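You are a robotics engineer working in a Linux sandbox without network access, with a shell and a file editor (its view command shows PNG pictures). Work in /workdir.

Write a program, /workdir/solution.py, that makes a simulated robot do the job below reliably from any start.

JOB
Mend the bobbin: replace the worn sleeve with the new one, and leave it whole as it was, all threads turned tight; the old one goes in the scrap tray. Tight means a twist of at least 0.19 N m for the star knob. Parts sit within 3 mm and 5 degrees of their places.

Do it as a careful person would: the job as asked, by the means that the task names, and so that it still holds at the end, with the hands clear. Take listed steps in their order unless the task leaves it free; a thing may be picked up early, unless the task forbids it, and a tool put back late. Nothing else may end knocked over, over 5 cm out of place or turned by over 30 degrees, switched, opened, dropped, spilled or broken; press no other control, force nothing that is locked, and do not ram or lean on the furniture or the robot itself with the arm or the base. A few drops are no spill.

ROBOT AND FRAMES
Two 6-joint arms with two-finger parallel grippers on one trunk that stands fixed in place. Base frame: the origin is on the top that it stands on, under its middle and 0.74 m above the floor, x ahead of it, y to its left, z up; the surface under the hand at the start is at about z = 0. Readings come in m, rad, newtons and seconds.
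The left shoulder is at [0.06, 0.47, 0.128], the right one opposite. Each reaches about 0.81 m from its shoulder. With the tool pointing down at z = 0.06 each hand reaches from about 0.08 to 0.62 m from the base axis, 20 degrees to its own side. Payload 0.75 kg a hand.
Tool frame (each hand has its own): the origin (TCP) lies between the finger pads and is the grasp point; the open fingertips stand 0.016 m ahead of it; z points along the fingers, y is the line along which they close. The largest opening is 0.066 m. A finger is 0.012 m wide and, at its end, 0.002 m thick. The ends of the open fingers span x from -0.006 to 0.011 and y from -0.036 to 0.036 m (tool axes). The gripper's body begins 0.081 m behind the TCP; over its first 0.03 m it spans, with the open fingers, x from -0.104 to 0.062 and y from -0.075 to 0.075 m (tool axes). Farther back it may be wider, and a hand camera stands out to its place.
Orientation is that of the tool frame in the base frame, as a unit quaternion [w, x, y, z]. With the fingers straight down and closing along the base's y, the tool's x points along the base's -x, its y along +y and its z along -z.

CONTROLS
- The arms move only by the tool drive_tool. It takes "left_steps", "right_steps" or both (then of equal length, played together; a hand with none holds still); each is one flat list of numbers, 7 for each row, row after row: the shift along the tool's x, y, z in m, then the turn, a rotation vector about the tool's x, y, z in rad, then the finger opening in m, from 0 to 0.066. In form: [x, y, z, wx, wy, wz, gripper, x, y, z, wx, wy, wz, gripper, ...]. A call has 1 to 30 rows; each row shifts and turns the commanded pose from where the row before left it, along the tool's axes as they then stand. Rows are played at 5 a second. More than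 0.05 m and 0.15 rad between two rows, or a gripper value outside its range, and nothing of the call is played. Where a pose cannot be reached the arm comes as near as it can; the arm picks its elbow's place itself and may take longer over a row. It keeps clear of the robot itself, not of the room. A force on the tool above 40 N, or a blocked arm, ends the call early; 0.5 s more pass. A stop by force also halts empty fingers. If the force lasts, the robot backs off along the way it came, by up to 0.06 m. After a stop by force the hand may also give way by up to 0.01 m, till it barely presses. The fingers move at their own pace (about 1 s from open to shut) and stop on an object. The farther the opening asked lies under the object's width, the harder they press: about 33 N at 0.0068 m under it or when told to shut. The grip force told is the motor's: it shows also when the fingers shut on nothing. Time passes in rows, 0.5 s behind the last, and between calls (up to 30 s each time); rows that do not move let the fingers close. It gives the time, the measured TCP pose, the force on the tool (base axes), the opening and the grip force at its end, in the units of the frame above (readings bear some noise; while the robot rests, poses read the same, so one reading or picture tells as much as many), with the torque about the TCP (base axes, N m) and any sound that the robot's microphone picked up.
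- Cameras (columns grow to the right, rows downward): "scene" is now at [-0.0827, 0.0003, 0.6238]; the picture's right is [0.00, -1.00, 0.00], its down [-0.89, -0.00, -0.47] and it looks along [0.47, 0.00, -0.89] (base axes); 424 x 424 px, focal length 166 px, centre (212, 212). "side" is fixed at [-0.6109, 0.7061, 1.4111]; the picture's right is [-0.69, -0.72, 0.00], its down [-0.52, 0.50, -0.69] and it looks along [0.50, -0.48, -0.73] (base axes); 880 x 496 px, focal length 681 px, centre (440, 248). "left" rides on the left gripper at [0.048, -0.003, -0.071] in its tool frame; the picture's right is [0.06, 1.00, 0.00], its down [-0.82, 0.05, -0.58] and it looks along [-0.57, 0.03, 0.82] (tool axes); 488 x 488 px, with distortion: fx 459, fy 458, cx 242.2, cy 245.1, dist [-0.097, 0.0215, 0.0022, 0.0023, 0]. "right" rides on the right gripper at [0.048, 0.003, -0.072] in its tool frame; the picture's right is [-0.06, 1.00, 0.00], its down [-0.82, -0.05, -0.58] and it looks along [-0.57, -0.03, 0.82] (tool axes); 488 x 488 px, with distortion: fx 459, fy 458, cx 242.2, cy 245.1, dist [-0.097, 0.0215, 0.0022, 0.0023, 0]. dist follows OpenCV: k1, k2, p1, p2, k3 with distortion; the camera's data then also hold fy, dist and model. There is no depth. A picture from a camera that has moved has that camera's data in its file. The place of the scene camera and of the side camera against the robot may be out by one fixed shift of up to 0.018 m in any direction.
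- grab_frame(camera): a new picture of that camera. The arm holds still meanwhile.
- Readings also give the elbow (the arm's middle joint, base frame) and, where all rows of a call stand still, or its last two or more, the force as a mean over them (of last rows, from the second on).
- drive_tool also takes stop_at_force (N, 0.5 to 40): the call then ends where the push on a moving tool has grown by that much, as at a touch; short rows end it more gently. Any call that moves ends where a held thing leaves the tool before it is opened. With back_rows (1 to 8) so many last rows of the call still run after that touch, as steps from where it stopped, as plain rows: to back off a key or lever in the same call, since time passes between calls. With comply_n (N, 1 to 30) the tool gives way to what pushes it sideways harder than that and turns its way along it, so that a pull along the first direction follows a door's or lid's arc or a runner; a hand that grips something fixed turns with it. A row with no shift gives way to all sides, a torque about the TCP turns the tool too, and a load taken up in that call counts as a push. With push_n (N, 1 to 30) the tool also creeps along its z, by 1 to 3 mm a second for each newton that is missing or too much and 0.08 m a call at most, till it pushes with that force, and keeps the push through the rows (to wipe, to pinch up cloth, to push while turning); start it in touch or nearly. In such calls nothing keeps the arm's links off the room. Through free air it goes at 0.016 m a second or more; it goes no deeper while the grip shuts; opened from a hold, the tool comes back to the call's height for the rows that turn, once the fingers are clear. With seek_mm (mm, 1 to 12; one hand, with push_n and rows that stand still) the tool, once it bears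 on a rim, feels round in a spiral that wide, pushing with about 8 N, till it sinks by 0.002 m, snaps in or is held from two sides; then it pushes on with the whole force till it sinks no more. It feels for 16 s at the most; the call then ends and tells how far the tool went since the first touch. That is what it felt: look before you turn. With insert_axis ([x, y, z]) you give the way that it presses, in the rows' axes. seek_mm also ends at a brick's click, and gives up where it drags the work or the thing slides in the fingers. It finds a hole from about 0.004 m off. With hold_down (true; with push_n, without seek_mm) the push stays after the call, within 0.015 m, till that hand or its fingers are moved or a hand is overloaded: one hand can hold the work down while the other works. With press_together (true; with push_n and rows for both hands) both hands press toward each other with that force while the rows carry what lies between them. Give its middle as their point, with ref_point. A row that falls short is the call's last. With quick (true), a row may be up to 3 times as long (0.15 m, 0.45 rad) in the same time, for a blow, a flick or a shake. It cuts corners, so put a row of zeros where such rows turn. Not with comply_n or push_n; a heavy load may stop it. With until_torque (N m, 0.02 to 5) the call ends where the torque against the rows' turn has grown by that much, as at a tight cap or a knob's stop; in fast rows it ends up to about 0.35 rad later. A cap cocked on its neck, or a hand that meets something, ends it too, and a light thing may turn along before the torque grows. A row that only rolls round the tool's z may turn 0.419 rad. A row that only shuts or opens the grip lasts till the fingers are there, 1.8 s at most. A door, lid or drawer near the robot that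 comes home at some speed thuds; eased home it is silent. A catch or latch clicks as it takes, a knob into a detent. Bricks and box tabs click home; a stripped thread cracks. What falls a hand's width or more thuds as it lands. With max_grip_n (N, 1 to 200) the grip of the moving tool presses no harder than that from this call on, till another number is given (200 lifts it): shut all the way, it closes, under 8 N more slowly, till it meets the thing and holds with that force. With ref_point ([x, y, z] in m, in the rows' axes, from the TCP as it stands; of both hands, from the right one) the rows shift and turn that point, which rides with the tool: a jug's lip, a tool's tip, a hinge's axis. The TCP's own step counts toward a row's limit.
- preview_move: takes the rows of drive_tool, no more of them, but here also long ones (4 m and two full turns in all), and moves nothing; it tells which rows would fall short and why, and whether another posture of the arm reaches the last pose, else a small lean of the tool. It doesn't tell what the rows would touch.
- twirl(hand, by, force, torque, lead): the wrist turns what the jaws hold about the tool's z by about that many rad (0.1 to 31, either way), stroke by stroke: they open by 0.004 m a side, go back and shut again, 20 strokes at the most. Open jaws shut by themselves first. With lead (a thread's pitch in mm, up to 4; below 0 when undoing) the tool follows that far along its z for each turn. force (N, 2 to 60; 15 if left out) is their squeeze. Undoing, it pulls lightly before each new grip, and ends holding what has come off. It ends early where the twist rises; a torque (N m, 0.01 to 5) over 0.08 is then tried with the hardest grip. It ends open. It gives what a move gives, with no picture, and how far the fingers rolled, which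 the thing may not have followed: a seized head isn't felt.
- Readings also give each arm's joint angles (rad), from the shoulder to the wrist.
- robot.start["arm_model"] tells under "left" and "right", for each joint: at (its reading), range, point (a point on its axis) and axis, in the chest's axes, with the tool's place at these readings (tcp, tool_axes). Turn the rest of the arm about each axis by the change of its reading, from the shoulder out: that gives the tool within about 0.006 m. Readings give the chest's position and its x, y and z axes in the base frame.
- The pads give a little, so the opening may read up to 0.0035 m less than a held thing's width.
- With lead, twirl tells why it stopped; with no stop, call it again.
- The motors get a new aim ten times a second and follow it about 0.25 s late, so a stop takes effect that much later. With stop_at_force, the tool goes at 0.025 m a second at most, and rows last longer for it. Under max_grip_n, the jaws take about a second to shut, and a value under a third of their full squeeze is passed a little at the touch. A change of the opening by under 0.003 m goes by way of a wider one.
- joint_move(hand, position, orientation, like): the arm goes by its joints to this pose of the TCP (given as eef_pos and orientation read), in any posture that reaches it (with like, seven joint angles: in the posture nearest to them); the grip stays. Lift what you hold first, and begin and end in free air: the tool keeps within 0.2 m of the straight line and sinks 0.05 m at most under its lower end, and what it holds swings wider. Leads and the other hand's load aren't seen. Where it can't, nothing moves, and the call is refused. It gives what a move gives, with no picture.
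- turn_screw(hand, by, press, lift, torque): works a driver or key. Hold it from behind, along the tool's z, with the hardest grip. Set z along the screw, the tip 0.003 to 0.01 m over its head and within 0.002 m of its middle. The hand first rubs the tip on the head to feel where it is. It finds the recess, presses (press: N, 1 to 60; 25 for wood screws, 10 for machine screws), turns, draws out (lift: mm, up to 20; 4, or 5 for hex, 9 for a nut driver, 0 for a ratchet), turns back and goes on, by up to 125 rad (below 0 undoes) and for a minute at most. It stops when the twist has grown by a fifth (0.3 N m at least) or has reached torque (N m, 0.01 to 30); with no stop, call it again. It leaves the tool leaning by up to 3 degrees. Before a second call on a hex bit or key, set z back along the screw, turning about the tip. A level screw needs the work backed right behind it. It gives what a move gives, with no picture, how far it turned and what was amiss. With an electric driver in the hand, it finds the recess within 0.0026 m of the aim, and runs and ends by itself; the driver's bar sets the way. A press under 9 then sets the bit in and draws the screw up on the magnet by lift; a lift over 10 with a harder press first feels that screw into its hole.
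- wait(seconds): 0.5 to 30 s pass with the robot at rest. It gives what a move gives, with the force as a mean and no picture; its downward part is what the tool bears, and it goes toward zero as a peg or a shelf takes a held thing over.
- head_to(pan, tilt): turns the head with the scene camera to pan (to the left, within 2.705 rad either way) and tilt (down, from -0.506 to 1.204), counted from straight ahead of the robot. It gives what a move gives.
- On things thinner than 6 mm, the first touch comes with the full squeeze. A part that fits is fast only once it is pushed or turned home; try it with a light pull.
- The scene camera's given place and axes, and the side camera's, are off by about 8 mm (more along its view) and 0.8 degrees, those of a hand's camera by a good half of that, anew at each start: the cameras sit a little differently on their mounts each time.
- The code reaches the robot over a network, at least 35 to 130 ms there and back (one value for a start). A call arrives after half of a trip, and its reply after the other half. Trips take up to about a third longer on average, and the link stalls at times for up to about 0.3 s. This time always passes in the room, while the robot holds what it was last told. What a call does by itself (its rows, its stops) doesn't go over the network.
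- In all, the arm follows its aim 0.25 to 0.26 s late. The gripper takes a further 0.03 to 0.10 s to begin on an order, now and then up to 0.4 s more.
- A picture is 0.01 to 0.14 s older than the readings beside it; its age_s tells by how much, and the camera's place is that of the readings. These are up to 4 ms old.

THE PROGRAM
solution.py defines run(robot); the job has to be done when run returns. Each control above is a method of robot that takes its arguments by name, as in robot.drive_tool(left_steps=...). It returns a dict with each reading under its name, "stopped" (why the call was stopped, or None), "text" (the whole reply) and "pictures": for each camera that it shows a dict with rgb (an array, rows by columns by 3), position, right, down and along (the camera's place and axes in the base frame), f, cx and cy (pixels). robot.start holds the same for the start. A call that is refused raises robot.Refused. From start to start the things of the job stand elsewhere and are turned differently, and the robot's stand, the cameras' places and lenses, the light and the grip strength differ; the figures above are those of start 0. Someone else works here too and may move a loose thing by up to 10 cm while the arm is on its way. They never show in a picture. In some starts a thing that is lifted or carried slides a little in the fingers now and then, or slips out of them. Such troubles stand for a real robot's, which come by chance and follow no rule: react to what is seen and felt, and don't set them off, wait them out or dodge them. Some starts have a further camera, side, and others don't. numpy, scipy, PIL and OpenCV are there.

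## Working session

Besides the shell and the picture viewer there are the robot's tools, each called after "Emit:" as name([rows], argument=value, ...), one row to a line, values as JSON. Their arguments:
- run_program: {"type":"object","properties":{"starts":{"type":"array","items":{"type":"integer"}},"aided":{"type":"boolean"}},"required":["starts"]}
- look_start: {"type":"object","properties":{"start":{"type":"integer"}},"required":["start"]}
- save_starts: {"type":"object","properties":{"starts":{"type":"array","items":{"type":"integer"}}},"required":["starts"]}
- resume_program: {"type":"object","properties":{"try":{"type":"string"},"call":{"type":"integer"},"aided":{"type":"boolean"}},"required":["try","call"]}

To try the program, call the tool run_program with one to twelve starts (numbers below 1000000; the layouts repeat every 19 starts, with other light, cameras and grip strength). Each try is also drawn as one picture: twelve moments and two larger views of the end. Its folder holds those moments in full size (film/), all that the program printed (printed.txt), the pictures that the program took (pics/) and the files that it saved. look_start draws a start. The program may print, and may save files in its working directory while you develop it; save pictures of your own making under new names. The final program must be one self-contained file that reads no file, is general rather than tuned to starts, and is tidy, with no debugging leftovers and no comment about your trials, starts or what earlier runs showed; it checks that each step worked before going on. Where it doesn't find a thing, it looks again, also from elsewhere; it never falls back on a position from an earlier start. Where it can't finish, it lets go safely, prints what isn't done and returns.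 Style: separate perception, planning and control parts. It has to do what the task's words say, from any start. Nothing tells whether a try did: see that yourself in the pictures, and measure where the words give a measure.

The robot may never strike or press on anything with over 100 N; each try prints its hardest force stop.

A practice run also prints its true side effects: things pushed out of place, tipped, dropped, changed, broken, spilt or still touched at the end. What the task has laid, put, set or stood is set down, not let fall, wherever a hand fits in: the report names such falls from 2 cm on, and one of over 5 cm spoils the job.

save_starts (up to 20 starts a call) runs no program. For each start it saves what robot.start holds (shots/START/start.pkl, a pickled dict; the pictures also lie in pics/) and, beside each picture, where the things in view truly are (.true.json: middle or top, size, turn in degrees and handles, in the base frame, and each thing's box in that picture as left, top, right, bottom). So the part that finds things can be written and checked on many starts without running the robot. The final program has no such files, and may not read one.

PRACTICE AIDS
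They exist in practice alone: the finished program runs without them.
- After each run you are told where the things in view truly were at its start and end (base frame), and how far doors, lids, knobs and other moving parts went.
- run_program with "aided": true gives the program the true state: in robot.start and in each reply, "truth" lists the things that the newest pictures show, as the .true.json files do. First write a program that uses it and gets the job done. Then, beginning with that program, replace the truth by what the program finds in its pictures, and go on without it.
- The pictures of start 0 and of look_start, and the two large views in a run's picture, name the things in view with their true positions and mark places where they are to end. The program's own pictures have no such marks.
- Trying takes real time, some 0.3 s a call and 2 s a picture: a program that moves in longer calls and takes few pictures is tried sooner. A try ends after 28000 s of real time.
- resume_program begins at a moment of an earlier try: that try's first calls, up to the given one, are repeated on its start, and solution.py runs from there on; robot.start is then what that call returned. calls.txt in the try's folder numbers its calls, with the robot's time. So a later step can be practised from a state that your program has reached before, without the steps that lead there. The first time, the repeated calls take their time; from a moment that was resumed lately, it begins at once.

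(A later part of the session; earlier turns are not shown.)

```bash
cd /workdir; sed -n 520,1040p dev/core.py
```

```text
        probes = random.normal(size=(3, size))
        samples = self.gather([vars(self.predict(u)).values() for u in (np.zeros(size), *probes, *-probes)])
        samples = self.gather([[field[::len(field) // 160 + 1] for field in vars(samples).values()]])
        draws = 1.3 * random.normal(size=(3000, size))
        for width in np.geomspace(np.clip(spread / 5, 1.5, 12), 1, 3):
            draws = self.breed(samples, draws, width, random)
        starts, pixels = [], self.pixels_at(samples, draws)
        while len(draws) and len(starts) < 4:
            starts.append(draws[0])
            unlike = abs(((pixels - pixels[0]) * samples.normal).sum(2)).mean(1) > 1.5
            draws, pixels = draws[unlike], pixels[unlike]
        return starts

    def fit(self):
        start = np.zeros(self.basis.shape[1])
        rates = self.predict(start).rates
        if len(rates) < 25:
            return None
        spread = np.percentile(np.linalg.norm(rates, axis=1), 80)
        starts = [start] + (self.search(spread) if spread > 3 else [])
        return max(filter(None, map(self.refine, starts)), key=lambda fit: fit.merit, default=None)


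# =================================================================================================
# Perception: what is believed about the arms and the things
# =================================================================================================

def doubt(across, along, tilt, turn):
    """The covariance of a pose from deviations in metres and degrees, about its z axis and across."""
    return np.diag([across, across, along, *np.radians([tilt, tilt, turn])]) ** 2


def level_doubt(name, pose, *deviations):
    """A doubt about a thing's middle in the room's axes, as a covariance in the thing's own frame."""
    change = adjoint(inv(pose) @ shift(*apply(pose, UP * MIDDLE[name])))
    return change @ doubt(*deviations) @ change.T


class Belief:
    """A Kalman estimate of each arm's joint errors and of the pose of every camera and thing.

    Cameras and things hang from a parent: the room (None), a hand or another thing.
    """

    NAMES = HANDS + ('left eye', 'right eye', 'scene eye') + tuple(DRAWINGS)
    JOINT_ERROR = np.radians([1.2, 1.2, 1.5, 2.5, 2.5, 2.5])
    JOINT_DRIFT = np.radians([0.08, 0.08, 0.1, 0.15, 0.15, 0.2])
    SLACK = doubt(2e-4, 2e-4, 0.1, 0.2)
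    GRIP_PLAY = np.diag([0.0015, 0.0004, 0.002, *np.radians([1, 3, 1])]) ** 2

    def __init__(self, start):
        self.block = {name: np.s_[6 * i:6 * i + 6] for i, name in enumerate(self.NAMES)}
        self.cov = np.zeros((6 * len(self.NAMES),) * 2)
        self.chain = {hand: Chain(start, hand) for hand in HANDS}
        self.joints = {hand: self.chain[hand].start for hand in HANDS}
        self.error = {hand: np.zeros(6) for hand in HANDS}
        self.opening = {hand: start[hand + '_opening'] for hand in HANDS}
        self.parent, self.local, self.given_mount, self.last_seen = {}, {}, {}, {}
        self.place('scene eye', View(start['pictures']['scene'], 'scene').given, doubt(0.012, 0.015, 0.8, 0.8))
        for hand in HANDS:
            self.loosen(hand, np.diag(self.JOINT_ERROR ** 2))
            self.given_mount[hand] = inv(self.pose(hand)) @ View(start['pictures'][hand], hand).given
            self.place(hand + ' eye', self.given_mount[hand], doubt(0.003, 0.005, 0.4, 0.4), hand)

    def pose(self, name, within=None):
        if within is not None:
            return inv(self.pose(within)) @ self.pose(name)
        if name is None:
            return np.eye(4)
        if name in HANDS:
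            return self.chain[name].tool(self.joints[name] + self.error[name])
        return self.pose(self.parent[name]) @ self.local[name]

    def motion(self, name):
        """How a frame moves in the room for each component of the estimate's error."""
        rates = np.zeros((6, len(self.cov)))
        if name in HANDS:
            _, points, axes = self.chain[name].links(self.joints[name] + self.error[name])
            rates[:, self.block[name]] = np.vstack([np.cross(points, axes).T, axes.T])
        elif name is not None:
            rates = self.motion(self.parent[name])
            rates[:, self.block[name]] = adjoint(self.pose(name))
        return rates

    def sway(self, name, within):
        """The same as seen from another frame, as a twist in the frame's own axes."""
        return adjoint(inv(self.pose(name))) @ (self.motion(name) - self.motion(within))

    def loosen(self, name, cov):
        self.cov[self.block[name], self.block[name]] += cov

    def grip_play(self, name):
        """The doubt about a held thing, which may slide between the pads or swing about them."""
        change = adjoint(inv(self.local[name]))
        return change @ self.GRIP_PLAY @ change.T

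    def place(self, name, pose, cov, parent=None):
        """Forgets all about a thing and starts again from a guess."""
        self.parent[name], self.local[name] = parent, pose
        self.cov[self.block[name]] = self.cov[:, self.block[name]] = 0
        self.loosen(name, cov)

    def attach(self, name, parent, cov):
        """From now on the thing moves with the parent."""
        change = np.eye(len(self.cov))
        change[self.block[name]] = self.sway(name, parent)
        self.local[name], self.parent[name] = self.pose(name, parent), parent
        self.cov = change @ self.cov @ change.T
        self.loosen(name, cov)

    def forget(self, name, note=True):
        """Gives a thing up as lost, and all that hangs from it, noting where it was."""
        for child in self.children(name):
            self.forget(child, note)
        if note:
            self.last_seen[name] = self.pose(name)[:3, 3]
        del self.parent[name], self.local[name]

    def children(self, parent):
        return [name for name in self.things() if self.parent[name] == parent]

    def things(self):
        return [name for name in DRAWINGS if name in self.local]

    def read_tool(self, hand, pose, seed=None):
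        """Takes in where the motors say that the tool is."""
        seed = self.joints[hand] if seed is None else seed
        joints = self.chain[hand].solve(pose, seed)
        joints = seed if joints is None else joints
        moved = np.abs(joints - self.joints[hand])
        share = np.r_[[moved[:5].max()] * 5, moved.max()].clip(0, 0.5) / 0.5
        self.loosen(hand, np.diag(self.JOINT_DRIFT ** 2 * share))
        self.joints[hand] = joints

    def correct(self, rates, expected, change, left):
        """Updates from a quantity whose covariance fell from expected to left as it moved by change."""
        gain = self.cov @ rates.T @ np.linalg.inv(expected)
        self.cov = self.cov - gain @ (expected - left) @ gain.T
        self.cov = (self.cov + self.cov.T) / 2
        step = gain @ change
        for hand in HANDS:
            self.error[hand] = self.error[hand] + step[self.block[hand]]
        for name in self.local:
            self.local[name] = self.local[name] @ twist(step[self.block[name]])

    def require(self, name, within, misfit, deviations):
        """Takes in that misfit(the thing's pose in the other frame) is about zero."""
        pose = self.pose(name, within)
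        slope = np.array([misfit(pose @ twist(step)) - misfit(pose) for step in 1e-5 * np.eye(6)]).T / 1e-5
        rates = slope @ self.sway(name, within)
        expected = rates @ self.cov @ rates.T + np.diag(np.square(deviations))
        self.correct(rates, expected, -misfit(pose), 0 * expected)

    def match(self, view, names, slack=SLACK):
        """Fits the named things in the view; slack is the error of the drawing itself."""
        eye = view.camera + ' eye'
        things = {name: (self.pose(name, eye), DRAWINGS[name]) for name in self.things()}
        if view.camera in names:
            opening = self.opening[view.camera]
            things = {view.camera: (self.pose(view.camera, eye), lambda shape: draw_fingers(shape, opening))}
        elif view.camera in HANDS:
            view.hide_fingers(self.pose(view.camera, eye), self.opening[view.camera])
        rates = np.vstack([self.sway(name, eye) for name in names])
        expected = rates @ self.cov @ rates.T + np.kron(np.eye(len(names)), slack)
        basis = np.linalg.cholesky(expected)
        fit = Matcher(view, things, names, basis).fit()
        if fit:
            fit.twists = basis @ fit.u
            fit.evidence = rates, expected, fit.twists, basis @ np.linalg.inv(fit.information) @ basis.T
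        return fit

    def observe(self, view, *names, jump=None, least=0.35, slack=SLACK):
        """Corrects the estimate from the view. Tells whether the things were there to be seen.

        jump is the covariance of a sudden move that the first of them may have made.
        """
        fit, before = self.match(view, names, slack), self.cov.copy()
        if jump is not None:
            self.loosen(names[0], jump)
            moved = self.match(view, names, slack)
            if moved and moved.support >= least and (not fit or moved.merit > 1.03 * fit.merit + 2):
                fit = moved
            else:
                self.cov = before
        if fit is None or fit.support < least:
            return False
        self.correct(*fit.evidence)
        return True


# =================================================================================================
# Perception: finding things on the table
# =================================================================================================

# How a small part may lean, and give or take how much, in degrees: on level ground or propped up on something.
LEANS = {'knob': ((0, 2), (105, 2), (180, 2), (0, 14), (105, 14), (180, 14)),
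         'worn': ((0, 2), (90, 2), (0, 12), (58, 10), (80, 8))}
LEANS['new'] = LEANS['worn']


def tipped(name, degrees):
    """The pose of a small part that leans this far and touches the ground, its middle over the origin."""
    angle, (_, _, radius, height) = np.radians(degrees), BULK[name][0]
    lowest = max(radius * np.sin(angle), -height * np.cos(angle))
    return shift(x=-MIDDLE[name] * np.sin(angle), z=lowest) @ tip(degrees)


def resting_poses(name):
    """The ways in which a loose thing may rest, each with the play of its lean."""
    return [(spin(np.radians(angle)) @ tipped(name, degrees), play) for degrees, play in LEANS.get(name, [(0, 2)])
            for angle in (range(0, 360, 30) if degrees % 180 else [0])]


class Survey:
    """The table as one camera sees it, with colours taken against the table's own.

    known holds balls (x, y, z, radius) round what is already accounted for.
    """

    def __init__(self, view, eye, known=np.zeros((0, 4))):
        self.view, self.eye = view, eye
        self.open = self.uncovered(known)
        grid = np.stack(np.meshgrid(np.arange(0, 0.5, 0.01), np.arange(-0.45, 0.45, 0.01), [0]), -1)
        pixels = self.pixels(grid.reshape(-1, 3))
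        colours = view.sample(view.raw, pixels[view.sample(self.open, pixels)])
        colours = colours[colours[:, 2] > 0.5 * colours[:, 1]]
        if len(colours) > 50:
            view.balance(np.median(colours[colours.mean(1) >= np.percentile(colours.mean(1), 40)], 0))
        red, green, blue = np.log(np.maximum(view.rgb, 0.03)).transpose(2, 0, 1)
        self.light, self.blueness, self.redness = (red + green + blue) / 3, blue - red, red - green
        self.red = (self.redness > 0.35) & (self.blueness < -0.25)
        self.brown = (self.blueness < -0.11) & (self.redness > -0.27 * self.blueness) & ~self.red
        self.grey = ((self.light < -0.75) & (self.redness < 0.2) & (self.blueness > -0.3)) | (self.blueness > 0.12)

    def uncovered(self, balls):
        covered, focal = self.view.hidden.copy(), self.view.focal[0]
        for centre, radius in zip(apply(inv(self.eye), balls[:, :3]), balls[:, 3]):
            if centre[2] > radius + 0.02:
                size = int(focal * radius * np.linalg.norm(centre) / centre[2] ** 2) + 1
                cv2.circle(covered, np.round(self.view.project(centre)).astype(int).tolist(), size, 1, -1)
        return covered == 0

    def pixels(self, points):
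        return self.view.project(apply(inv(self.eye), points))

    def places(self, pixels, height):
        """Where the rays through the pixels meet a level plane."""
        rays = np.c_[(pixels - self.view.centre) / self.view.focal, np.ones(len(pixels))] @ self.eye[:3, :3].T
        return self.eye[:3, 3] + rays * (height - self.eye[2, 3]) / np.minimum(rays[:, 2:], -1e-3)

    def patches(self, mask, height):
        """The places of the mask's connected patches within the arms' reach, the largest first."""
        joined = cv2.morphologyEx(mask.astype(np.uint8), cv2.MORPH_CLOSE, np.ones((3, 3), np.uint8))
        _, labels, stats, _ = cv2.connectedComponentsWithStats(joined)
        smallest = 1.6e-4 * (self.view.focal[0] / (self.eye[2, 3] - height)) ** 2
        found = []
        for label in 1 + np.argsort(-stats[1:, cv2.CC_STAT_AREA]):
            if stats[label, cv2.CC_STAT_AREA] >= smallest:
                places = self.places(np.argwhere(labels == label)[:, ::-1], height)
                x, y, _ = places.mean(0)
                if -0.04 < x < 0.75 and -0.75 < y < 0.56:
                    found.append(places)
        return found

    def rectangles(self, mask, size):
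        """Poses for a flat rectangle of this size, its long side along y."""
        for places in self.patches(mask, size[2]):
            middle, (first, second), angle = cv2.minAreaRect(places[:, :2].astype(np.float32))
            if 0.5 < max(first, second) / size[1] / 2 < 1.5 and min(first, second) > 0.6 * size[0]:
                yield shift(*middle) @ spin(wrap(2 * np.radians(angle + 90 * (first > second))) / 2)

    def guesses(self, name):
        """Rough poses, on the table, of the patches that have the thing's colour."""
        if name == 'stand':
            return list(self.rectangles(self.blueness > 0.3, PLATE))
        if name == 'tray':
            return list(self.rectangles((self.blueness < -0.35) & (self.redness < 0.2), (*TRAY[:2], 0.025)))
        return self.spots({'new': self.red, 'worn': self.brown & self.open, 'knob': self.grey & self.open}[name])

    def spots(self, mask):
        """Rough poses of the patches that are no larger than a small part."""
        return [shift(*places.mean(0)[:2]) for places in self.patches(mask, 0.035)
                if np.ptp(places, axis=0).max() < 0.16]

    def changes(self, earlier, known):
        """Where the same camera now sees something else than in an earlier survey."""
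        change = abs(np.log((self.view.rgb + 0.15) / (earlier.view.rgb + 0.15))).max(2)
        return self.spots((change > 0.25) & self.uncovered(known))

    def shows(self, name, pose):
        """Whether a small part's colour is where it should be. Both sleeves are brown inside."""
        mask = {'new': self.red | self.brown, 'worn': self.brown, 'knob': self.grey}[name]
        girth = circle(12) * (STAR_R / 2 if name == 'knob' else BORE_R)
        pixels = self.pixels(apply(pose, np.vstack([girth + UP * MIDDLE[name] * part for part in (0.6, 1.4)])))
        usable = self.view.usable(pixels)
        return self.view.sample(mask, pixels[usable]).sum() > 0.6 * max(usable.sum(), 0.7 * len(pixels))

    def on_leaflet(self, pose, leaflet):
        """Whether what seems to stand at the pose is only drawn on the leaflet."""
        if leaflet is None:
            return False
        eye, spot = apply(inv(leaflet), np.array([self.eye[:3, 3], pose[:3, 3] + 0.03 * UP]))
        before, behind = (point @ [LEAFLET_H, 0, -LEAFLET_LEAN] for point in (eye, spot))
        crossing = eye + (spot - eye) * before / (before - behind)
        return behind > -0.003 and abs(crossing[1]) < LEAFLET_HALF

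    def leaflet(self):
        """The pose of the middle of the leaflet's front foot, x pointing backwards, or None."""
        paper = (abs(self.blueness - 0.13) < 0.055) & (abs(self.redness + 0.045) < 0.035) & (self.light > -0.1)
        table = (abs(self.blueness) < 0.06) & (abs(self.redness) < 0.05)
        wall = (abs(self.blueness - 0.2) < 0.06) & (abs(self.redness + 0.12) < 0.03)
        evidence = paper - ((table | wall) & (self.light > -0.7)).astype(np.float32)
        evidence = cv2.GaussianBlur(evidence, (0, 0), 1.0)
        patches = self.patches(paper, 0.08)
        if not patches or len(patches[0]) < 200:
            return None
        side, slope = np.array([0, LEAFLET_HALF, 0]), np.array([LEAFLET_LEAN, 0, LEAFLET_H])
        back = np.array([LEAFLET_DEPTH, 0, 0])
        across, part = np.linspace(-0.95, 0.95, 15)[:, None], np.linspace(0.1, 0.9, 7)[:, None]
        inside = np.vstack([across * side + rise * slope for rise in (0.04, 0.3, 0.6, 0.95)]
                           + [part * way + 0.95 * end for way in (slope, back) for end in (side, -side)])
        outside = np.vstack([across * side - 0.06 * back, part * back + 1.06 * side,
                             part * slope - 1.06 * side])
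        best = np.r_[np.median(patches[0], 0)[:2], 0.0]
        for span in (0.24, 0.06, 0.02):
            steps, top = np.linspace(-span, span, 21), (-np.inf, best)
            places = best[:2] + np.stack(np.meshgrid(steps, steps), -1).reshape(-1, 2)
            for angle in best[2] + 3 * steps:
                score = 0
                for points, sign in ((inside, 1), (outside, -1)):
                    pixels = self.pixels(apply(spin(angle), points) + np.c_[places, 0 * places[:, 0]][:, None])
                    score = score + sign * self.view.sample(evidence, pixels).sum(1)
                if score.max() > top[0]:
                    top = score.max(), np.r_[places[score.argmax()], angle]
            best = top[1]
        return shift(*best[:2]) @ spin(best[2])


# =================================================================================================
# Planning: postures and ways that keep clear
# =================================================================================================

FINGERS_DOWN = frame(np.diag([-1.0, 1.0, -1.0]))

# Balls (x, y, z, radius) that cover the hand, in the tool frame.
HAND_BALLS = np.array(
    [(x, side * y, z, r) for side in (-1, 1)
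     for x, y, z, r in ((0.003, 0.032, 0.008, 0.009), (0, 0.036, -0.018, 0.016), (-0.006, 0.042, -0.05, 0.025))]
    + [(x, y, -0.108, 0.03) for x in (-0.078, -0.022, 0.036) for y in (-0.05, 0, 0.05)]
    + [(0.055, 0, -0.085, 0.025), (-0.045, 0, -0.145, 0.05), (0.02, 0, -0.145, 0.05)])

# How high on a thing the hand grips, and its tilts from the thing's axis, the best first.
# The first tilt for a sleeve lets the hand's camera look straight down the bore.
GRIPS = {'knob': (0.028, (0, 15, -15, 30, 45, 60)), 'worn': (SLEEVE_H - 0.018, (31, 42, 18, 52, 5))}
GRIPS['new'] = GRIPS['worn']

# For a fallen thing: the grip's height and tilt, and the lean at which it is let go. From a small lean
# it settles upright. Otherwise it is laid on its side with a heading that suits the next grip.
RIGHTINGS = {'knob': ((0.027, 75, 30), (0.027, 65, 20), (0.027, 84, 39),
                      (0.003, 145, 105), (0.003, 135, 105), (0.003, 120, 105), (0.027, 105, 105)),
             'worn': ((0.07, 52, 0), (0.07, 62, 0), (0.07, 42, 0), (0.07, 72, 10), (0.05, 90, 90), (0.07, 90, 90))}
RIGHTINGS['new'] = RIGHTINGS['worn']

# The heights over a spot between which a thing is set down.
SET_DOWN = (0.05, 0)


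def grip_pose(height, tilt=0.0):
    """The tool in a thing's frame. A tilt brings the hand's camera over the thing's axis."""
    return shift(z=height) @ FINGERS_DOWN @ tip(tilt)


def box_distance(points, half_x, half_y, radius, height, hollow=False):
    sides = abs(points[:, :2]) - [half_x, half_y]
    across = np.linalg.norm(sides.clip(0), axis=1) + sides.max(1).clip(None, 0) - radius
    gaps = np.c_[abs(across + 0.003) - 0.003 if hollow else across, abs(points[:, 2] - height / 2) - height / 2]
    return np.linalg.norm(gaps.clip(0), axis=1) + gaps.max(1).clip(None, 0)


class Planner:
    """Works in true joint angles, that is, with the believed errors added to the readings."""

    def __init__(self, belief):
        self.belief = belief
        self.leaflet = None
        self.mast = np.c_[np.linspace((0, 0, 0.06), belief.pose('scene eye')[:3, 3] * [1.6, 1, 0.75], 14),
                          np.full(14, 0.03)]

    def joints(self, hand):
        return self.belief.joints[hand] + self.belief.error[hand]

    def balls(self, hand, joints):
        """Balls that cover an arm and what it holds."""
        tool, points, _ = self.belief.chain[hand].links(joints)
        links = np.vstack([np.linspace(points[2], points[k], 6) for k in (1, 4)])
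        parts = [np.c_[apply(tool, HAND_BALLS[:, :3]), HAND_BALLS[:, 3]], np.c_[links, np.full(12, 0.05)]]
        for name in self.belief.children(hand):
            _, _, radius, height = BULK[name][0]
            rim = np.vstack([circle(8) * (radius - 0.005) + UP * z for z in (0.005, height / 2, height - 0.005)])
            parts.append(np.c_[apply(tool @ self.belief.local[name], rim), np.full(len(rim), 0.005)])
        return np.vstack(parts)

    def robot_balls(self, hands):
        """Balls round the robot, with these of its arms."""
        parts = [self.mast, [(0, 0, 0.03, 0.065)]] + [self.balls(hand, self.joints(hand)) for hand in hands]
        parts += [[(*chain.shoulder[:2], z, radius)] for chain in self.belief.chain.values()
                  for z, radius in ((0, 0.115), (0.1, 0.08))]
        return np.vstack(parts)

    def known_balls(self, hands, flat=True):
        """The same, and balls round the known things but the open tray, with the flat ones or without."""
        parts = [self.robot_balls(hands)]
        for name in set(self.belief.things()) - {'tray'}:
            for half_x, half_y, radius, height in BULK[name]:
                if flat or radius:
                    spans = [np.linspace(low, high, int((high - low) / 0.012) + 1)
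                             for low, high in ((-half_x, half_x), (-half_y, half_y), (0, height))]
                    points = apply(self.belief.pose(name), np.stack(np.meshgrid(*spans), -1).reshape(-1, 3))
                    parts.append(np.c_[points, np.full(len(points), radius + 0.01)])
        return np.vstack(parts)

    def room_distance(self, points, ignore=()):
        """How far the points are from the fixtures and from the things that stand about."""
        found = [box_distance(points, 0, 0, 0.05, 0.095),
                 (np.linalg.norm(points[:, None] - self.mast[:, :3], axis=2) - self.mast[:, 3]).min(1)]
        if self.leaflet is not None:
            x, y, z = apply(inv(self.leaflet), points).T
            face = (LEAFLET_LEAN * z - LEAFLET_H * x) / np.hypot(LEAFLET_LEAN, LEAFLET_H)
            gaps = np.c_[np.maximum(face, z - LEAFLET_H), abs(y) - LEAFLET_HALF]
            found.append(np.linalg.norm(gaps.clip(0), axis=1) + gaps.max(1).clip(None, 0) - 0.01)
        for name in self.belief.things():
            if name not in ignore and self.belief.parent[name] not in HANDS:
                local = apply(inv(self.belief.pose(name)), points)
                found += [box_distance(local, *size, hollow=name == 'tray') for size in BULK[name]]
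        return np.min(found, 0)

    def overlaps(self, name):
        """Whether a thing is believed to be inside another."""
        middle = apply(self.belief.pose(name), UP[None] * MIDDLE[name])
        return self.room_distance(middle, (name,))[0] < 0

    def floor(self, place):
        """The height of what a thing rests on at a place."""
        for name, size, height in (('stand', CLEATS, PLATE[2]), ('tray', TRAY, TRAY_FLOOR)):
            if name in self.belief.local and (abs(apply(inv(self.belief.pose(name)), place))[:2] < size[:2]).all():
                return height
        return 0.0

    def clearance(self, hand, joints, ignore=()):
        """The smallest gap between the arm, with its load, and anything not to be ignored."""
        balls = self.balls(hand, joints)
        gaps = [self.room_distance(balls[:, :3], ignore) - balls[:, 3]]
        own = balls[:len(HAND_BALLS)]
        for chain in self.belief.chain.values():
            foot = own[:, :3] - chain.shoulder * [1, 1, 0]
            gaps += [box_distance(foot, 0, 0, *size) - own[:, 3] for size in ((0.105, 0.03), (0.065, 0.17))]
        if 'other arm' not in ignore:
            other = HANDS[hand == 'left']
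            others = self.balls(other, self.joints(other))
            gaps.append(np.linalg.norm(balls[:, None, :3] - others[:, :3], axis=2) - balls[:, 3:] - others[:, 3])
        if 'table' not in ignore:
            gaps.append(balls[:, 2] - balls[:, 3])
        return min(gap.min() for gap in gaps)

    def posture(self, hand, goal):
        """The elbow-up joint angles for a tool pose, or None."""
        chain = self.belief.chain[hand]
        seed = np.array([0, 0.2, 1.1, 0, 1.6, 0])
        wrist, ahead = (apply(pose, -0.2 * UP) - chain.shoulder for pose in (goal, chain.tool(seed)))
        seed[0] = (np.arctan2(wrist[1], wrist[0]) - np.arctan2(ahead[1], ahead[0])) * chain.axes[0, 2]
        tool, _, axes = chain.links(seed)
        seed[5] = heading(inv(tool) @ goal) * (axes[5] @ tool[:3, 2])
        joints = chain.solve(goal, seed)
        return None if joints is None else wrap(joints)

    def line(self, hand, goal, joints=None, step=0.01):
        """Postures along the straight way to a tool pose, or None where it is out of reach."""
        chain = self.belief.chain[hand]
        path = [self.joints(hand) if joints is None else joints]
        first = chain.tool(path[0])
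        way, turn = goal[:3, 3] - first[:3, 3], rotvec(first[:3, :3].T @ goal[:3, :3])
        count = int(max(np.linalg.norm(way) / step, np.linalg.norm(turn) / 0.25)) + 1
        for part in np.arange(1, count + 1) / count:
            path.append(chain.solve(frame(first[:3, :3] @ rot(turn * part), first[:3, 3] + way * part), path[-1]))
            if path[-1] is None or (path[-1] < chain.low).any() or (path[-1] > chain.high).any():
                return None
        return path[1:]

    def ease(self, hand, poses, ignore=(), overlap=0.0):
        """Rates a run of tool poses: 1 with ample room for joints and hand, 0 with none but the overlap."""
        chain, joints, worst = self.belief.chain[hand], self.posture(hand, poses[0]), 1.0
        for pose in poses:
            joints = None if joints is None else chain.solve(pose, joints)
            if joints is None:
                return -np.inf
            over_table = apply(pose, HAND_BALLS[:, :3])[:, 2] - HAND_BALLS[:, 3]
            worst = min(worst, (chain.margin(joints) - 0.05) / 0.3, over_table.min() / 0.008)
            if worst > 0:
                worst = min(worst, (self.clearance(hand, joints, (*ignore, 'table', 'other arm')) + overlap) / 0.04)
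            if worst <= 0:
                break
        return worst

    def best(self, hand, runs, ignore=(), overlap=0.0):
        """The rating and the index of the best of some runs of tool poses. A short way counts a little."""
        options = [(-np.inf, 0, None)]
        for index, poses in enumerate(runs):
            rating = self.ease(hand, poses, ignore, overlap)
            if rating > 0:
                effort = np.abs(self.posture(hand, poses[0]) - self.joints(hand)).sum()
                options.append((rating - 0.03 * effort, rating, index))
        return max(options)[1:]

    def turn_to_suit(self, hand, base, grips, heights, ignore=()):
        """The rating and the frame, turned as best suits a hand that moves along its axis with these grips."""
        frames = [headed(base, angle) for angle in np.radians(np.arange(0, 360, 10))]
        runs = [[pose @ shift(z=z) @ grip for grip in grips for z in heights] for pose in frames]
        rating, index = self.best(hand, runs, ignore)
        return rating, None if index is None else frames[index]

    def approach(self, name, grip, distance):
```

```bash
cd /workdir; sed -n 1040,1500p dev/core.py
```

```text
    def approach(self, name, grip, distance):
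        """The tool pose at a distance from a grip: along an upright thing's axis, else along the fingers."""
        pose = self.belief.pose(name)
        return pose @ grip @ shift(z=-distance) if lying(pose) else pose @ shift(z=distance) @ grip

    def choose_grip(self, hand, name, goal, heights, ignore=()):
        """The rating and the grip with which a hand can best take a thing and bring it to a goal."""
        height, tilts = GRIPS[name]
        angles = np.radians(np.arange(30, 360, 60) if name == 'knob' else np.arange(0, 360, 10))
        on_bobbin = self.belief.parent[name] == 'stand'
        best = 0, None
        for rank, tilt in enumerate(tilts):
            grips = [spin(angle) @ grip_pose(height, tilt) for angle in angles]
            runs = [[self.approach(name, grip, z) for z in (0.13 if on_bobbin else 0.07, 0)] for grip in grips]
            rating, index = self.best(hand, runs, (name, 'stand') if on_bobbin else (name,))
            if rating > 0:
                rating = min(rating, self.turn_to_suit(hand, goal, [grips[index]], heights, (name, *ignore))[0])
            if rating * 0.7 ** rank > best[0]:
                best = rating * 0.7 ** rank, grips[index]
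            if best[0] > 0.7 ** (rank + 1):
                break
        return best

    def choose_righting(self, name):
        """The hand and the grip that best take a fallen thing, and the pose in which to let it go.

        Where it has rolled against something, the balls round the hand may overlap that a little.
        """
        pose, options = self.belief.pose(name), []
        ends = [np.eye(4)] + [shift(z=SLEEVE_H) @ tip(180)] * (name != 'knob')
        turns = np.radians(np.arange(0, 360, 10) if lean(pose) > 2.6 else [0])
        bases = [end @ spin(np.arctan2(*(pose @ end)[2, 1::-1]) + turn) for end in ends for turn in turns]
        holds = [grip_pose(height, tilt) @ shift(z=-0.004) for height, tilt, _ in RIGHTINGS[name]]
        for hand, (rank, hold), overlap in product(HANDS, enumerate(holds), (0, 0.015)):
            runs = [[self.approach(name, base @ hold, distance) for distance in (0.07, 0)] for base in bases]
            rating, index = self.best(hand, runs, (name,), overlap)
            if rating > 0:
                rest = tipped(name, RIGHTINGS[name][rank][2]) @ spin(np.pi)
                rating *= 0.9 ** rank * (0.1 if lying(rest) and not overlap else 1)
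                options.append(((overlap, -rating), hand, bases[index], hold, rest))
        for _, hand, base, hold, rest in sorted(options, key=lambda option: option[0]):
            spot = self.choose_spot(hand, [hand], name, [rest @ hold] + [rest @ holds[0]] * int(lying(rest)))
            if spot is not None:
                return hand, base @ hold, spot @ rest @ inv(base)
        raise Trouble(f'no hand can stand the {TITLE[name]} up')

    def choose_spot(self, hand, hands, name, grips):
        """A free spot that some hands reach, turned to suit one of them with these grips, or None."""
        for spot in self.free_spots(hands, name):
            rating, spot = self.turn_to_suit(hand, spot, grips, SET_DOWN, (name,))
            if rating > 0.3:
                return spot
        return None

    def free_spots(self, hands, name):
        """Places on the table, near the stand and well clear of all else, that these hands reach."""
        stand = self.belief.pose('stand')[:3, 3] * [1, 1, 0]
        spots = np.vstack([stand + circle(24) * radius for radius in (0.15, 0.18, 0.21, 0.25)])
        room = self.room_distance(spots + 0.01 * UP, ('stand', name))
        reach = [np.linalg.norm((spots - self.belief.chain[hand].shoulder)[:, :2], axis=1) for hand in hands]
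        scores = (room.clip(None, 0.12) - 0.4 * np.max(abs(np.array(reach) - 0.38), 0)
                  - 0.2 * np.linalg.norm(spots - stand, axis=1))
        return [shift(*spots[index]) for index in np.argsort(-scores)
                if spots[index, 0] > 0.06 and room[index] > 0.05][:12]

    def vantage(self, hand, place):
        """A tool pose from which the hand's camera looks at a place, as steeply as it can, or None."""
        for slant in (0, 20, -20, 40, -40):
            stance = tip(slant) @ grip_pose(0.19, 31)
            rating, turned = self.turn_to_suit(hand, shift(*place[:2]), [stance], (0,))
            if rating > 0.5:
                return turned @ stance
        return None

    def route(self, hand, goal):
        """A clear way to a posture: up as little as needed, across by the joints, and down."""
        chain = self.belief.chain[hand]
        ends = [(joints, chain.tool(joints), self.clearance(hand, joints)) for joints in (self.joints(hand), goal)]

        def shortfall(joints):
            place = chain.tool(joints)[:3, 3]
            need = min(gap - 0.003 + 0.25 * np.linalg.norm(place - pose[:3, 3]) for _, pose, gap in ends)
            return min(need, 0.03) - self.clearance(hand, joints)

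        best = np.inf, None
        for level in (0, 0.1, 0.14, 0.18, 0.22, 0.26, 0.3, 0.34):
            for inwards in (0, 0.06, 0.12):
                legs = []
                for joints, pose, _ in ends:
                    rise = max(0, level - pose[2, 3])
                    back = unit((chain.shoulder - pose[:3, 3]) * [1, 1, 0]) * inwards
                    first = [joints] + (self.line(hand, shift(z=min(rise, 0.05)) @ pose, joints, 0.02) or [])
                    second = self.line(hand, shift(*back[:2], rise) @ pose, first[-1], 0.02)
                    legs.append(second and first + second)
                if not all(legs):
                    continue
                count = int(np.abs(legs[0][-1] - legs[1][-1]).max() / 0.08) + 2
                path = legs[0][1:] + list(np.linspace(legs[0][-1], legs[1][-1], count)[1:-1]) + legs[1][::-1]
                best = min(best, (max(map(shortfall, path)), path), key=lambda option: option[0])
                if best[0] <= 0:
                    return best[1]
        if best[0] > 0.018:
            raise Trouble(f'the {hand} hand has no clear way')
        return best[1]


# =================================================================================================
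# Control: the soft arms, the fingers and the cameras
# =================================================================================================

class Arm:
    """Drives one arm. Its joints trail their command by a bias and by a slack against their motion."""

    SLACK = np.array([2, 9, 5, 2, 3, 1.5]) * 1e-3

    def __init__(self, robot, belief, planner, hand):
        self.robot, self.belief, self.planner, self.hand = robot, belief, planner, hand
        self.chain = belief.chain[hand]
        self.command = belief.joints[hand].copy()
        self.bias, self.sense = np.zeros(6), np.zeros(6)
        self.width, self.unsent = WIDE_OPEN, np.eye(4)
        self.reply = robot.start

    def pose(self):
        return self.belief.pose(self.hand)

    def reading(self, name):
        return self.reply[f'{self.hand}_{name}']

    def take_in(self, reply):
        self.reply = reply
        w, x, y, z = self.reading('orientation')
        pose = frame(Rotation.from_quat([x, y, z, w]).as_matrix(), self.reading('eef_pos'))
        self.belief.read_tool(self.hand, pose, np.array(self.reading('joint angles'))[self.chain.moving])
        self.belief.opening[self.hand] = self.reading('opening')

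    def anchor(self):
        """Sends the command as an absolute pose, so that it is known exactly. Needs free air."""
        pose, like = self.chain.tool(self.command), np.zeros(7)
        like[self.chain.moving] = self.command
        x, y, z, w = Rotation.from_matrix(pose[:3, :3]).as_quat().tolist()
        self.take_in(self.robot.joint_move(hand=self.hand, position=pose[:3, 3].tolist(),
                                           orientation=[w, x, y, z], like=like.tolist()))
        self.learn_bias()

    def play(self, rows, **options):
        """Plays the rows. Returns why they were stopped, or None."""
        for first in range(0, len(rows), 30):
            steps = [float(value) for row in rows[first:first + 30] for value in row]
            self.take_in(self.robot.drive_tool(**{self.hand + '_steps': steps}, **options))
            if self.reply['stopped']:
                lead = 0 if 'measured' in self.reply['text'] else self.bias + self.SLACK * self.sense
                self.command = self.belief.joints[self.hand] + lead
                break
        return self.reply['stopped']

    def rows_to(self, command, pace, turn):
        first, last = self.chain.tool(self.command), self.chain.tool(command)
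        count = int(max(np.linalg.norm(last[:3, 3] - first[:3, 3]) / pace,
                        np.abs(command - self.command).sum() / turn)) + 1
        poses = [self.chain.tool(joints) for joints in np.linspace(self.command, command, count + 1)]
        self.command = command.copy()
        return [self.row(inv(before) @ after) for before, after in zip(poses, poses[1:])]

    def row(self, step):
        """The row for a step of the tool. The robot takes four decimals; the rest goes into the next row."""
        step = self.unsent @ step
        six = np.round(np.r_[step[:3, 3], rotvec(step[:3, :3])], 4)
        self.unsent = inv(twist(six)) @ step
        return [*six, self.width]

    def still(self, count):
        return [[0, 0, 0, 0, 0, 0, self.width]] * count

    def follow(self, path, free=True, pace=0.03, turn=0.14, **options):
        """Moves through true postures. Only a free move, touching nothing, teaches the bias."""
        rows, last = [], self.belief.joints[self.hand]
        for joints in path:
            wanted = joints - self.belief.error[self.hand]
            moved = abs(wanted - last) > 7e-4
            self.sense, last = np.where(moved, np.sign(wanted - last), self.sense), np.where(moved, wanted, last)
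            rows += self.rows_to(wanted + self.bias + self.SLACK * self.sense, pace, turn)
        stopped = self.play(rows + self.still(2), **options)
        if free and not stopped:
            self.learn_bias()
        return stopped

    def learn_bias(self):
        self.bias = (self.command - self.belief.joints[self.hand] - self.SLACK * self.sense).clip(-0.06, 0.06)

    def nudge(self, offset):
        """Shifts the command a little, making no allowance for slack."""
        path = self.planner.line(self.hand, shift(*offset) @ self.pose())
        if path is None:
            raise Trouble(f'the {self.hand} hand cannot reach')
        rows = self.rows_to(self.command + path[-1] - self.planner.joints(self.hand), 0.004, 0.14)
        self.expect_free(self.play(rows + self.still(1)))
        self.learn_bias()

    def slide(self, goal, step=0.01, **options):
        """Moves straight to a tool pose."""
        path = self.planner.line(self.hand, goal, step=step)
        if path is None:
            raise Trouble(f'the {self.hand} hand cannot reach')
        return self.follow(path, **options)

    def roll_sign(self):
        tool, _, axes = self.chain.links(self.command)
        return np.sign(axes[5] @ tool[:3, 2])

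    def rolled(self):
        """The last joint's angle, counted about the tool's z axis."""
        return self.belief.joints[self.hand][5] * self.roll_sign()

    def roll(self, angle, pace=0.35, **options):
        """Turns the last joint alone, to an angle counted about the tool's z axis."""
        sign = self.roll_sign()
        change = angle - self.command[5] * sign
        count = int(abs(change) / pace) + 1
        step = round(change / count, 4)
        self.command[5] += count * step * sign
        self.sense[5] = np.sign(change) * sign
        return self.play([[0, 0, 0, 0, 0, step, self.width]] * count + self.still(2), **options)

    def twist(self):
        """The torque with which the hand turns about its z axis."""
        return -np.dot(self.reading('ft_torque'), self.pose()[:3, 2])

    def settle(self, goal, across=0.001, height=0.003, tries=4):
        """Moves straight through free air and corrects until the tool is there."""
        for _ in range(tries):
            miss, turn = self.pose()[:3, 3] - goal[:3, 3], rotvec((inv(goal) @ self.pose())[:3, :3])
            if np.hypot(*miss[:2]) < across and abs(miss[2]) < height and np.linalg.norm(turn) < 8 * across:
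                return
            self.expect_free(self.slide(goal))

    def travel(self, goal):
        """Moves to a tool pose by a clear way."""
        joints = self.planner.posture(self.hand, goal)
        if joints is None:
            raise Trouble(f'the {self.hand} hand cannot reach')
        self.expect_free(self.follow(self.planner.route(self.hand, joints)))

    def rise(self, height):
        """Moves straight up, if there is reach for it, so that the tool is at least this high."""
        path = self.planner.line(self.hand, shift(z=max(0.0, height - self.pose()[2, 3])) @ self.pose())
        if path and self.pose()[2, 3] < height - 0.01:
            self.expect_free(self.follow(path, pace=0.02))

    def park(self):
        """Goes to wait high in front of its shoulder, out of the way and of the scene camera's view."""
        goal = shift(*self.chain.shoulder + [0.2, 0, 0.2]) @ FINGERS_DOWN
        if np.linalg.norm(self.pose()[:3, 3] - goal[:3, 3]) > 0.04:
            self.travel(goal)

    def expect_free(self, stopped):
        if stopped:
            raise Trouble(f'the {self.hand} hand was stopped: {stopped}')

    def fingers(self, width, force=25):
        self.width = width
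        self.play(self.still(3), max_grip_n=force)
        return self.reading('opening')

    def look(self):
        view = View(self.robot.grab_frame(camera=self.hand)['pictures'][self.hand], self.hand)
        self.belief.read_tool(self.hand, view.given @ inv(self.belief.given_mount[self.hand]))
        return view

    def load(self):
        """The name of what the hand holds, or None."""
        return next(iter(self.belief.children(self.hand)), None)


# =================================================================================================
# Skills: looking for things and handling them
# =================================================================================================

class Scout:
    """Takes the cameras to where they can see, and finds what is lost."""

    SCENE_SLACK = doubt(0.002, 0.002, 1, 1)

    def __init__(self, robot, belief, planner, arms):
        self.robot, self.belief, self.planner, self.arms = robot, belief, planner, arms
        self.studied, self.first_survey = set(), None

    def nearest_arms(self, place):
        return sorted(self.arms.values(), key=lambda arm: np.linalg.norm(arm.chain.shoulder - place))

    def travel(self, arm, goal):
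        """Only one arm works at a time."""
        self.arms[HANDS[arm.hand == 'left']].park()
        arm.travel(goal)

    def whole(self, name):
        """The parts that are looked for together with a thing."""
        return [name] + (self.belief.children(name) if name == 'stand' else [])

    def scene(self, known):
        view = View(self.robot.grab_frame(camera='scene')['pictures']['scene'], 'scene')
        return Survey(view, self.belief.pose('scene eye'), known(HANDS))

    def lose(self, name):
        self.belief.forget(name)
        raise Trouble(f'the {TITLE[name]} is not where it was')

    def glance(self, *names):
        """Checks loose things on the table with the scene camera, as far as the arms leave them in view."""
        survey = self.scene(self.planner.robot_balls)
        survey.view.hidden[~survey.open] = 1
        for name in names:
            if self.belief.parent[name] is None and self.belief.match(survey.view, [name], self.SCENE_SLACK):
                jump = level_doubt(name, self.belief.pose(name), 0.01, 1e-4, 0.1, 10)
                if not self.belief.observe(survey.view, name, jump=jump, least=0.45, slack=self.SCENE_SLACK):
                    self.lose(name)

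    def see(self, arm, name):
        """Corrects a thing's pose from the hand's camera. A loose thing that is not there is lost."""
        if name == 'stand' or self.belief.parent[name] == 'stand':
            return self.see_bobbin(arm)
        pose = self.belief.pose(name)
        self.belief.loosen(name, level_doubt(name, pose, 5e-4, 1e-5, 0.02, 3))
        jump, least = level_doubt(name, pose, 0.01, 0.001, 0.5, 15), 0.28 if lying(pose) else 0.35
        if not self.belief.observe(arm.look(), name, jump=jump, least=least):
            self.lose(name)

    def see_bobbin(self, arm):
        """Where the bobbin looks wrong, both its place and the arm's errors are put in doubt."""
        self.belief.loosen('stand', doubt(4e-4, 1e-5, 0.02, 0.4))
        if not self.belief.observe(arm.look(), *self.whole('stand'), jump=doubt(0.004, 0.002, 0.5, 2), least=0.4):
            self.belief.loosen('stand', doubt(0.01, 5e-4, 0.1, 3))
            self.belief.loosen(arm.hand, np.diag(Belief.JOINT_ERROR ** 2) / 4)
            self.studied.discard(arm.hand)
            raise Trouble('the bobbin does not look as expected')

    def beside_bobbin(self, arm, turn, height):
        """Takes the hand's camera to where it sees the bobbin from above and from one side."""
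        stand = self.belief.pose('stand')
        away = stand[:3, 3] - arm.chain.shoulder
        poses = [headed(stand, np.arctan2(away[1], away[0]) + turn + aside) @ shift(x=-0.03) @ grip_pose(height, tilt)
                 for tilt in (0, 15, -15) for aside in (0, 0.5, -0.5)]
        pose = next((pose for pose in poses if self.planner.ease(arm.hand, [pose]) > 0.3), None)
        if pose is not None:
            self.travel(arm, pose)
        return pose is not None

    def study_bobbin(self, arm):
        """Looks at the bobbin from three sides, once for each arm. That also shows up the arm's errors."""
        if arm.hand not in self.studied:
            for turn, height in ((0, 0.215), (2, 0.2), (-2, 0.2)):
                if self.beside_bobbin(arm, turn, height):
                    with suppress(Trouble):
                        self.see_bobbin(arm)
            self.studied.add(arm.hand)

    def suppose(self, name, pose, spread):
        """Puts a thing into the belief. The bobbin is whole when it is first found."""
        self.belief.place(name, pose, level_doubt(name, pose, *spread) + doubt(0, 0, 0, 15 * lying(pose)))
        if name == 'stand':
            self.mount('worn', COLLAR_TOP, 3e-4)
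            self.mount('knob', DRUM_TOP, 5e-4, 0, 15)

    def mount(self, name, height, height_doubt, angle=0.0, angle_doubt=1):
        """Takes a thing to sit on the bobbin's axis."""
        self.belief.place(name, shift(z=height) @ spin(angle), doubt(3e-4, height_doubt, 0.2, angle_doubt), 'stand')

    def guesses(self, survey, name, others=()):
        """Where a thing may be, the nearest to where it was last seen first."""
        poses = [pose for pose in (*others, *survey.guesses(name)) if not survey.on_leaflet(pose, self.planner.leaflet)]
        if name in self.belief.last_seen:
            poses.sort(key=lambda pose: np.linalg.norm(pose[:2, 3] - self.belief.last_seen[name][:2]))
        return poses[:5]

    def spot(self, survey, name):
        """Takes a thing to stand upright where the scene camera sees it."""
        for pose in self.guesses(survey, name):
            self.suppose(name, pose, (0.02, 0.0007, 0.15, 5))
            if self.belief.observe(survey.view, *self.whole(name), least=0.5, slack=self.SCENE_SLACK):
                return True
            self.belief.forget(name, note=False)
        return False

    def identify(self, survey, name, guess):
        """Tries each way in which the thing may rest near a guess, and keeps the best fit that makes sense."""
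        guess, trials = guess @ shift(z=self.planner.floor(guess[:3, 3])), []
        for rest, play in resting_poses(name):
            spread = 0.015, 8e-4 * play, play, 15
            self.suppose(name, guess @ rest, spread)
            fit = self.belief.match(survey.view, self.whole(name))
            if fit and fit.support > 0.42:
                pose = self.belief.local[name] = guess @ rest @ twist(fit.twists[:6])
                if name not in SMALL_PARTS or (survey.shows(name, pose) and not self.planner.overlaps(name)):
                    trials.append((fit.merit - 0.5 * play, pose, spread))
        if trials:
            self.suppose(name, *max(trials, key=lambda trial: trial[0])[1:])
            if self.belief.observe(survey.view, *self.whole(name)):
                return True
        self.belief.forget(name, note=False)
        return False

    def inspect(self, name, place):
        """Looks at a place with a free hand's camera. Tells whether the thing was found."""
        for arm in self.nearest_arms(place):
            pose = None if arm.load() else self.planner.vantage(arm.hand, place)
            if pose is not None:
                self.travel(arm, pose)
                view, eye = arm.look(), arm.hand + ' eye'
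                view.hide_fingers(self.belief.pose(arm.hand, eye), self.belief.opening[arm.hand])
                survey = Survey(view, self.belief.pose(eye), self.planner.known_balls(()))
                guesses = self.guesses(survey, name) + [shift(*place[:2])] * (name in SMALL_PARTS)
                return any(self.identify(survey, name, guess) for guess in guesses)
        return False

    def fell_back(self, name):
        """Whether a thing that was lost over the bobbin has come to sit on it."""
        stand = self.belief.pose('stand')[:3, 3]
        if np.linalg.norm((self.belief.last_seen.get(name, stand + 1) - stand)[:2]) > 0.03:
            return False
        arm = next(arm for arm in self.nearest_arms(stand) if not arm.load())
        if not self.beside_bobbin(arm, 0, 0.25):
            return False
        self.see_bobbin(arm)
        view = arm.look()
        for height in (THREAD_START,) if name == 'knob' else (COLLAR_TOP, 0.06, 0.09, 0.11):
            self.mount(name, height, 0.003 if name == 'knob' else 0.01, 0, 15)
            if self.belief.observe(view, name, least=0.5):
                return True
        self.belief.forget(name, note=False)
        return False

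    def find(self, name):
        """Looks for a thing with the scene camera, then place by place with the hands' cameras."""
        if name in SMALL_PARTS and self.fell_back(name):
            return True
        for arm in self.arms.values():
            arm.park()
        survey = self.scene(self.planner.known_balls)
        if (name not in SMALL_PARTS or any(map(Arm.load, self.arms.values()))) and self.spot(survey, name):
            return True
        hint = self.belief.last_seen.get(name, np.array([0.22, 0, 0]))
        grid = [np.array([x, y, 0]) for x in (0.1, 0.26, 0.42) for y in np.arange(-0.45, 0.4, 0.16)]
        grid.sort(key=lambda point: np.linalg.norm((point - hint)[:2]))
        changes = survey.changes(self.first_survey, self.planner.known_balls(HANDS, flat=False))
        places = [pose[:3, 3] for pose in self.guesses(survey, name, changes)]
        return any(self.inspect(name, place) for place in places + [hint] + grid)


class Handler:
    """Picks things up, carries them and sets them down."""

    # A sleeve that is squeezed goes oval and binds on the drum.
    GRIP_FORCE = {'knob': 25, 'worn': 7, 'new': 7}
    GRIP_WIDTH = {'knob': (0.033, 0.058), 'worn': (0.045, 0.059), 'new': (0.045, 0.059)}

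    def __init__(self, belief, planner, arms, scout):
        self.belief, self.planner, self.arms, self.scout = belief, planner, arms, scout

    def holder(self, name):
        return self.arms.get(self.belief.parent.get(name))
```

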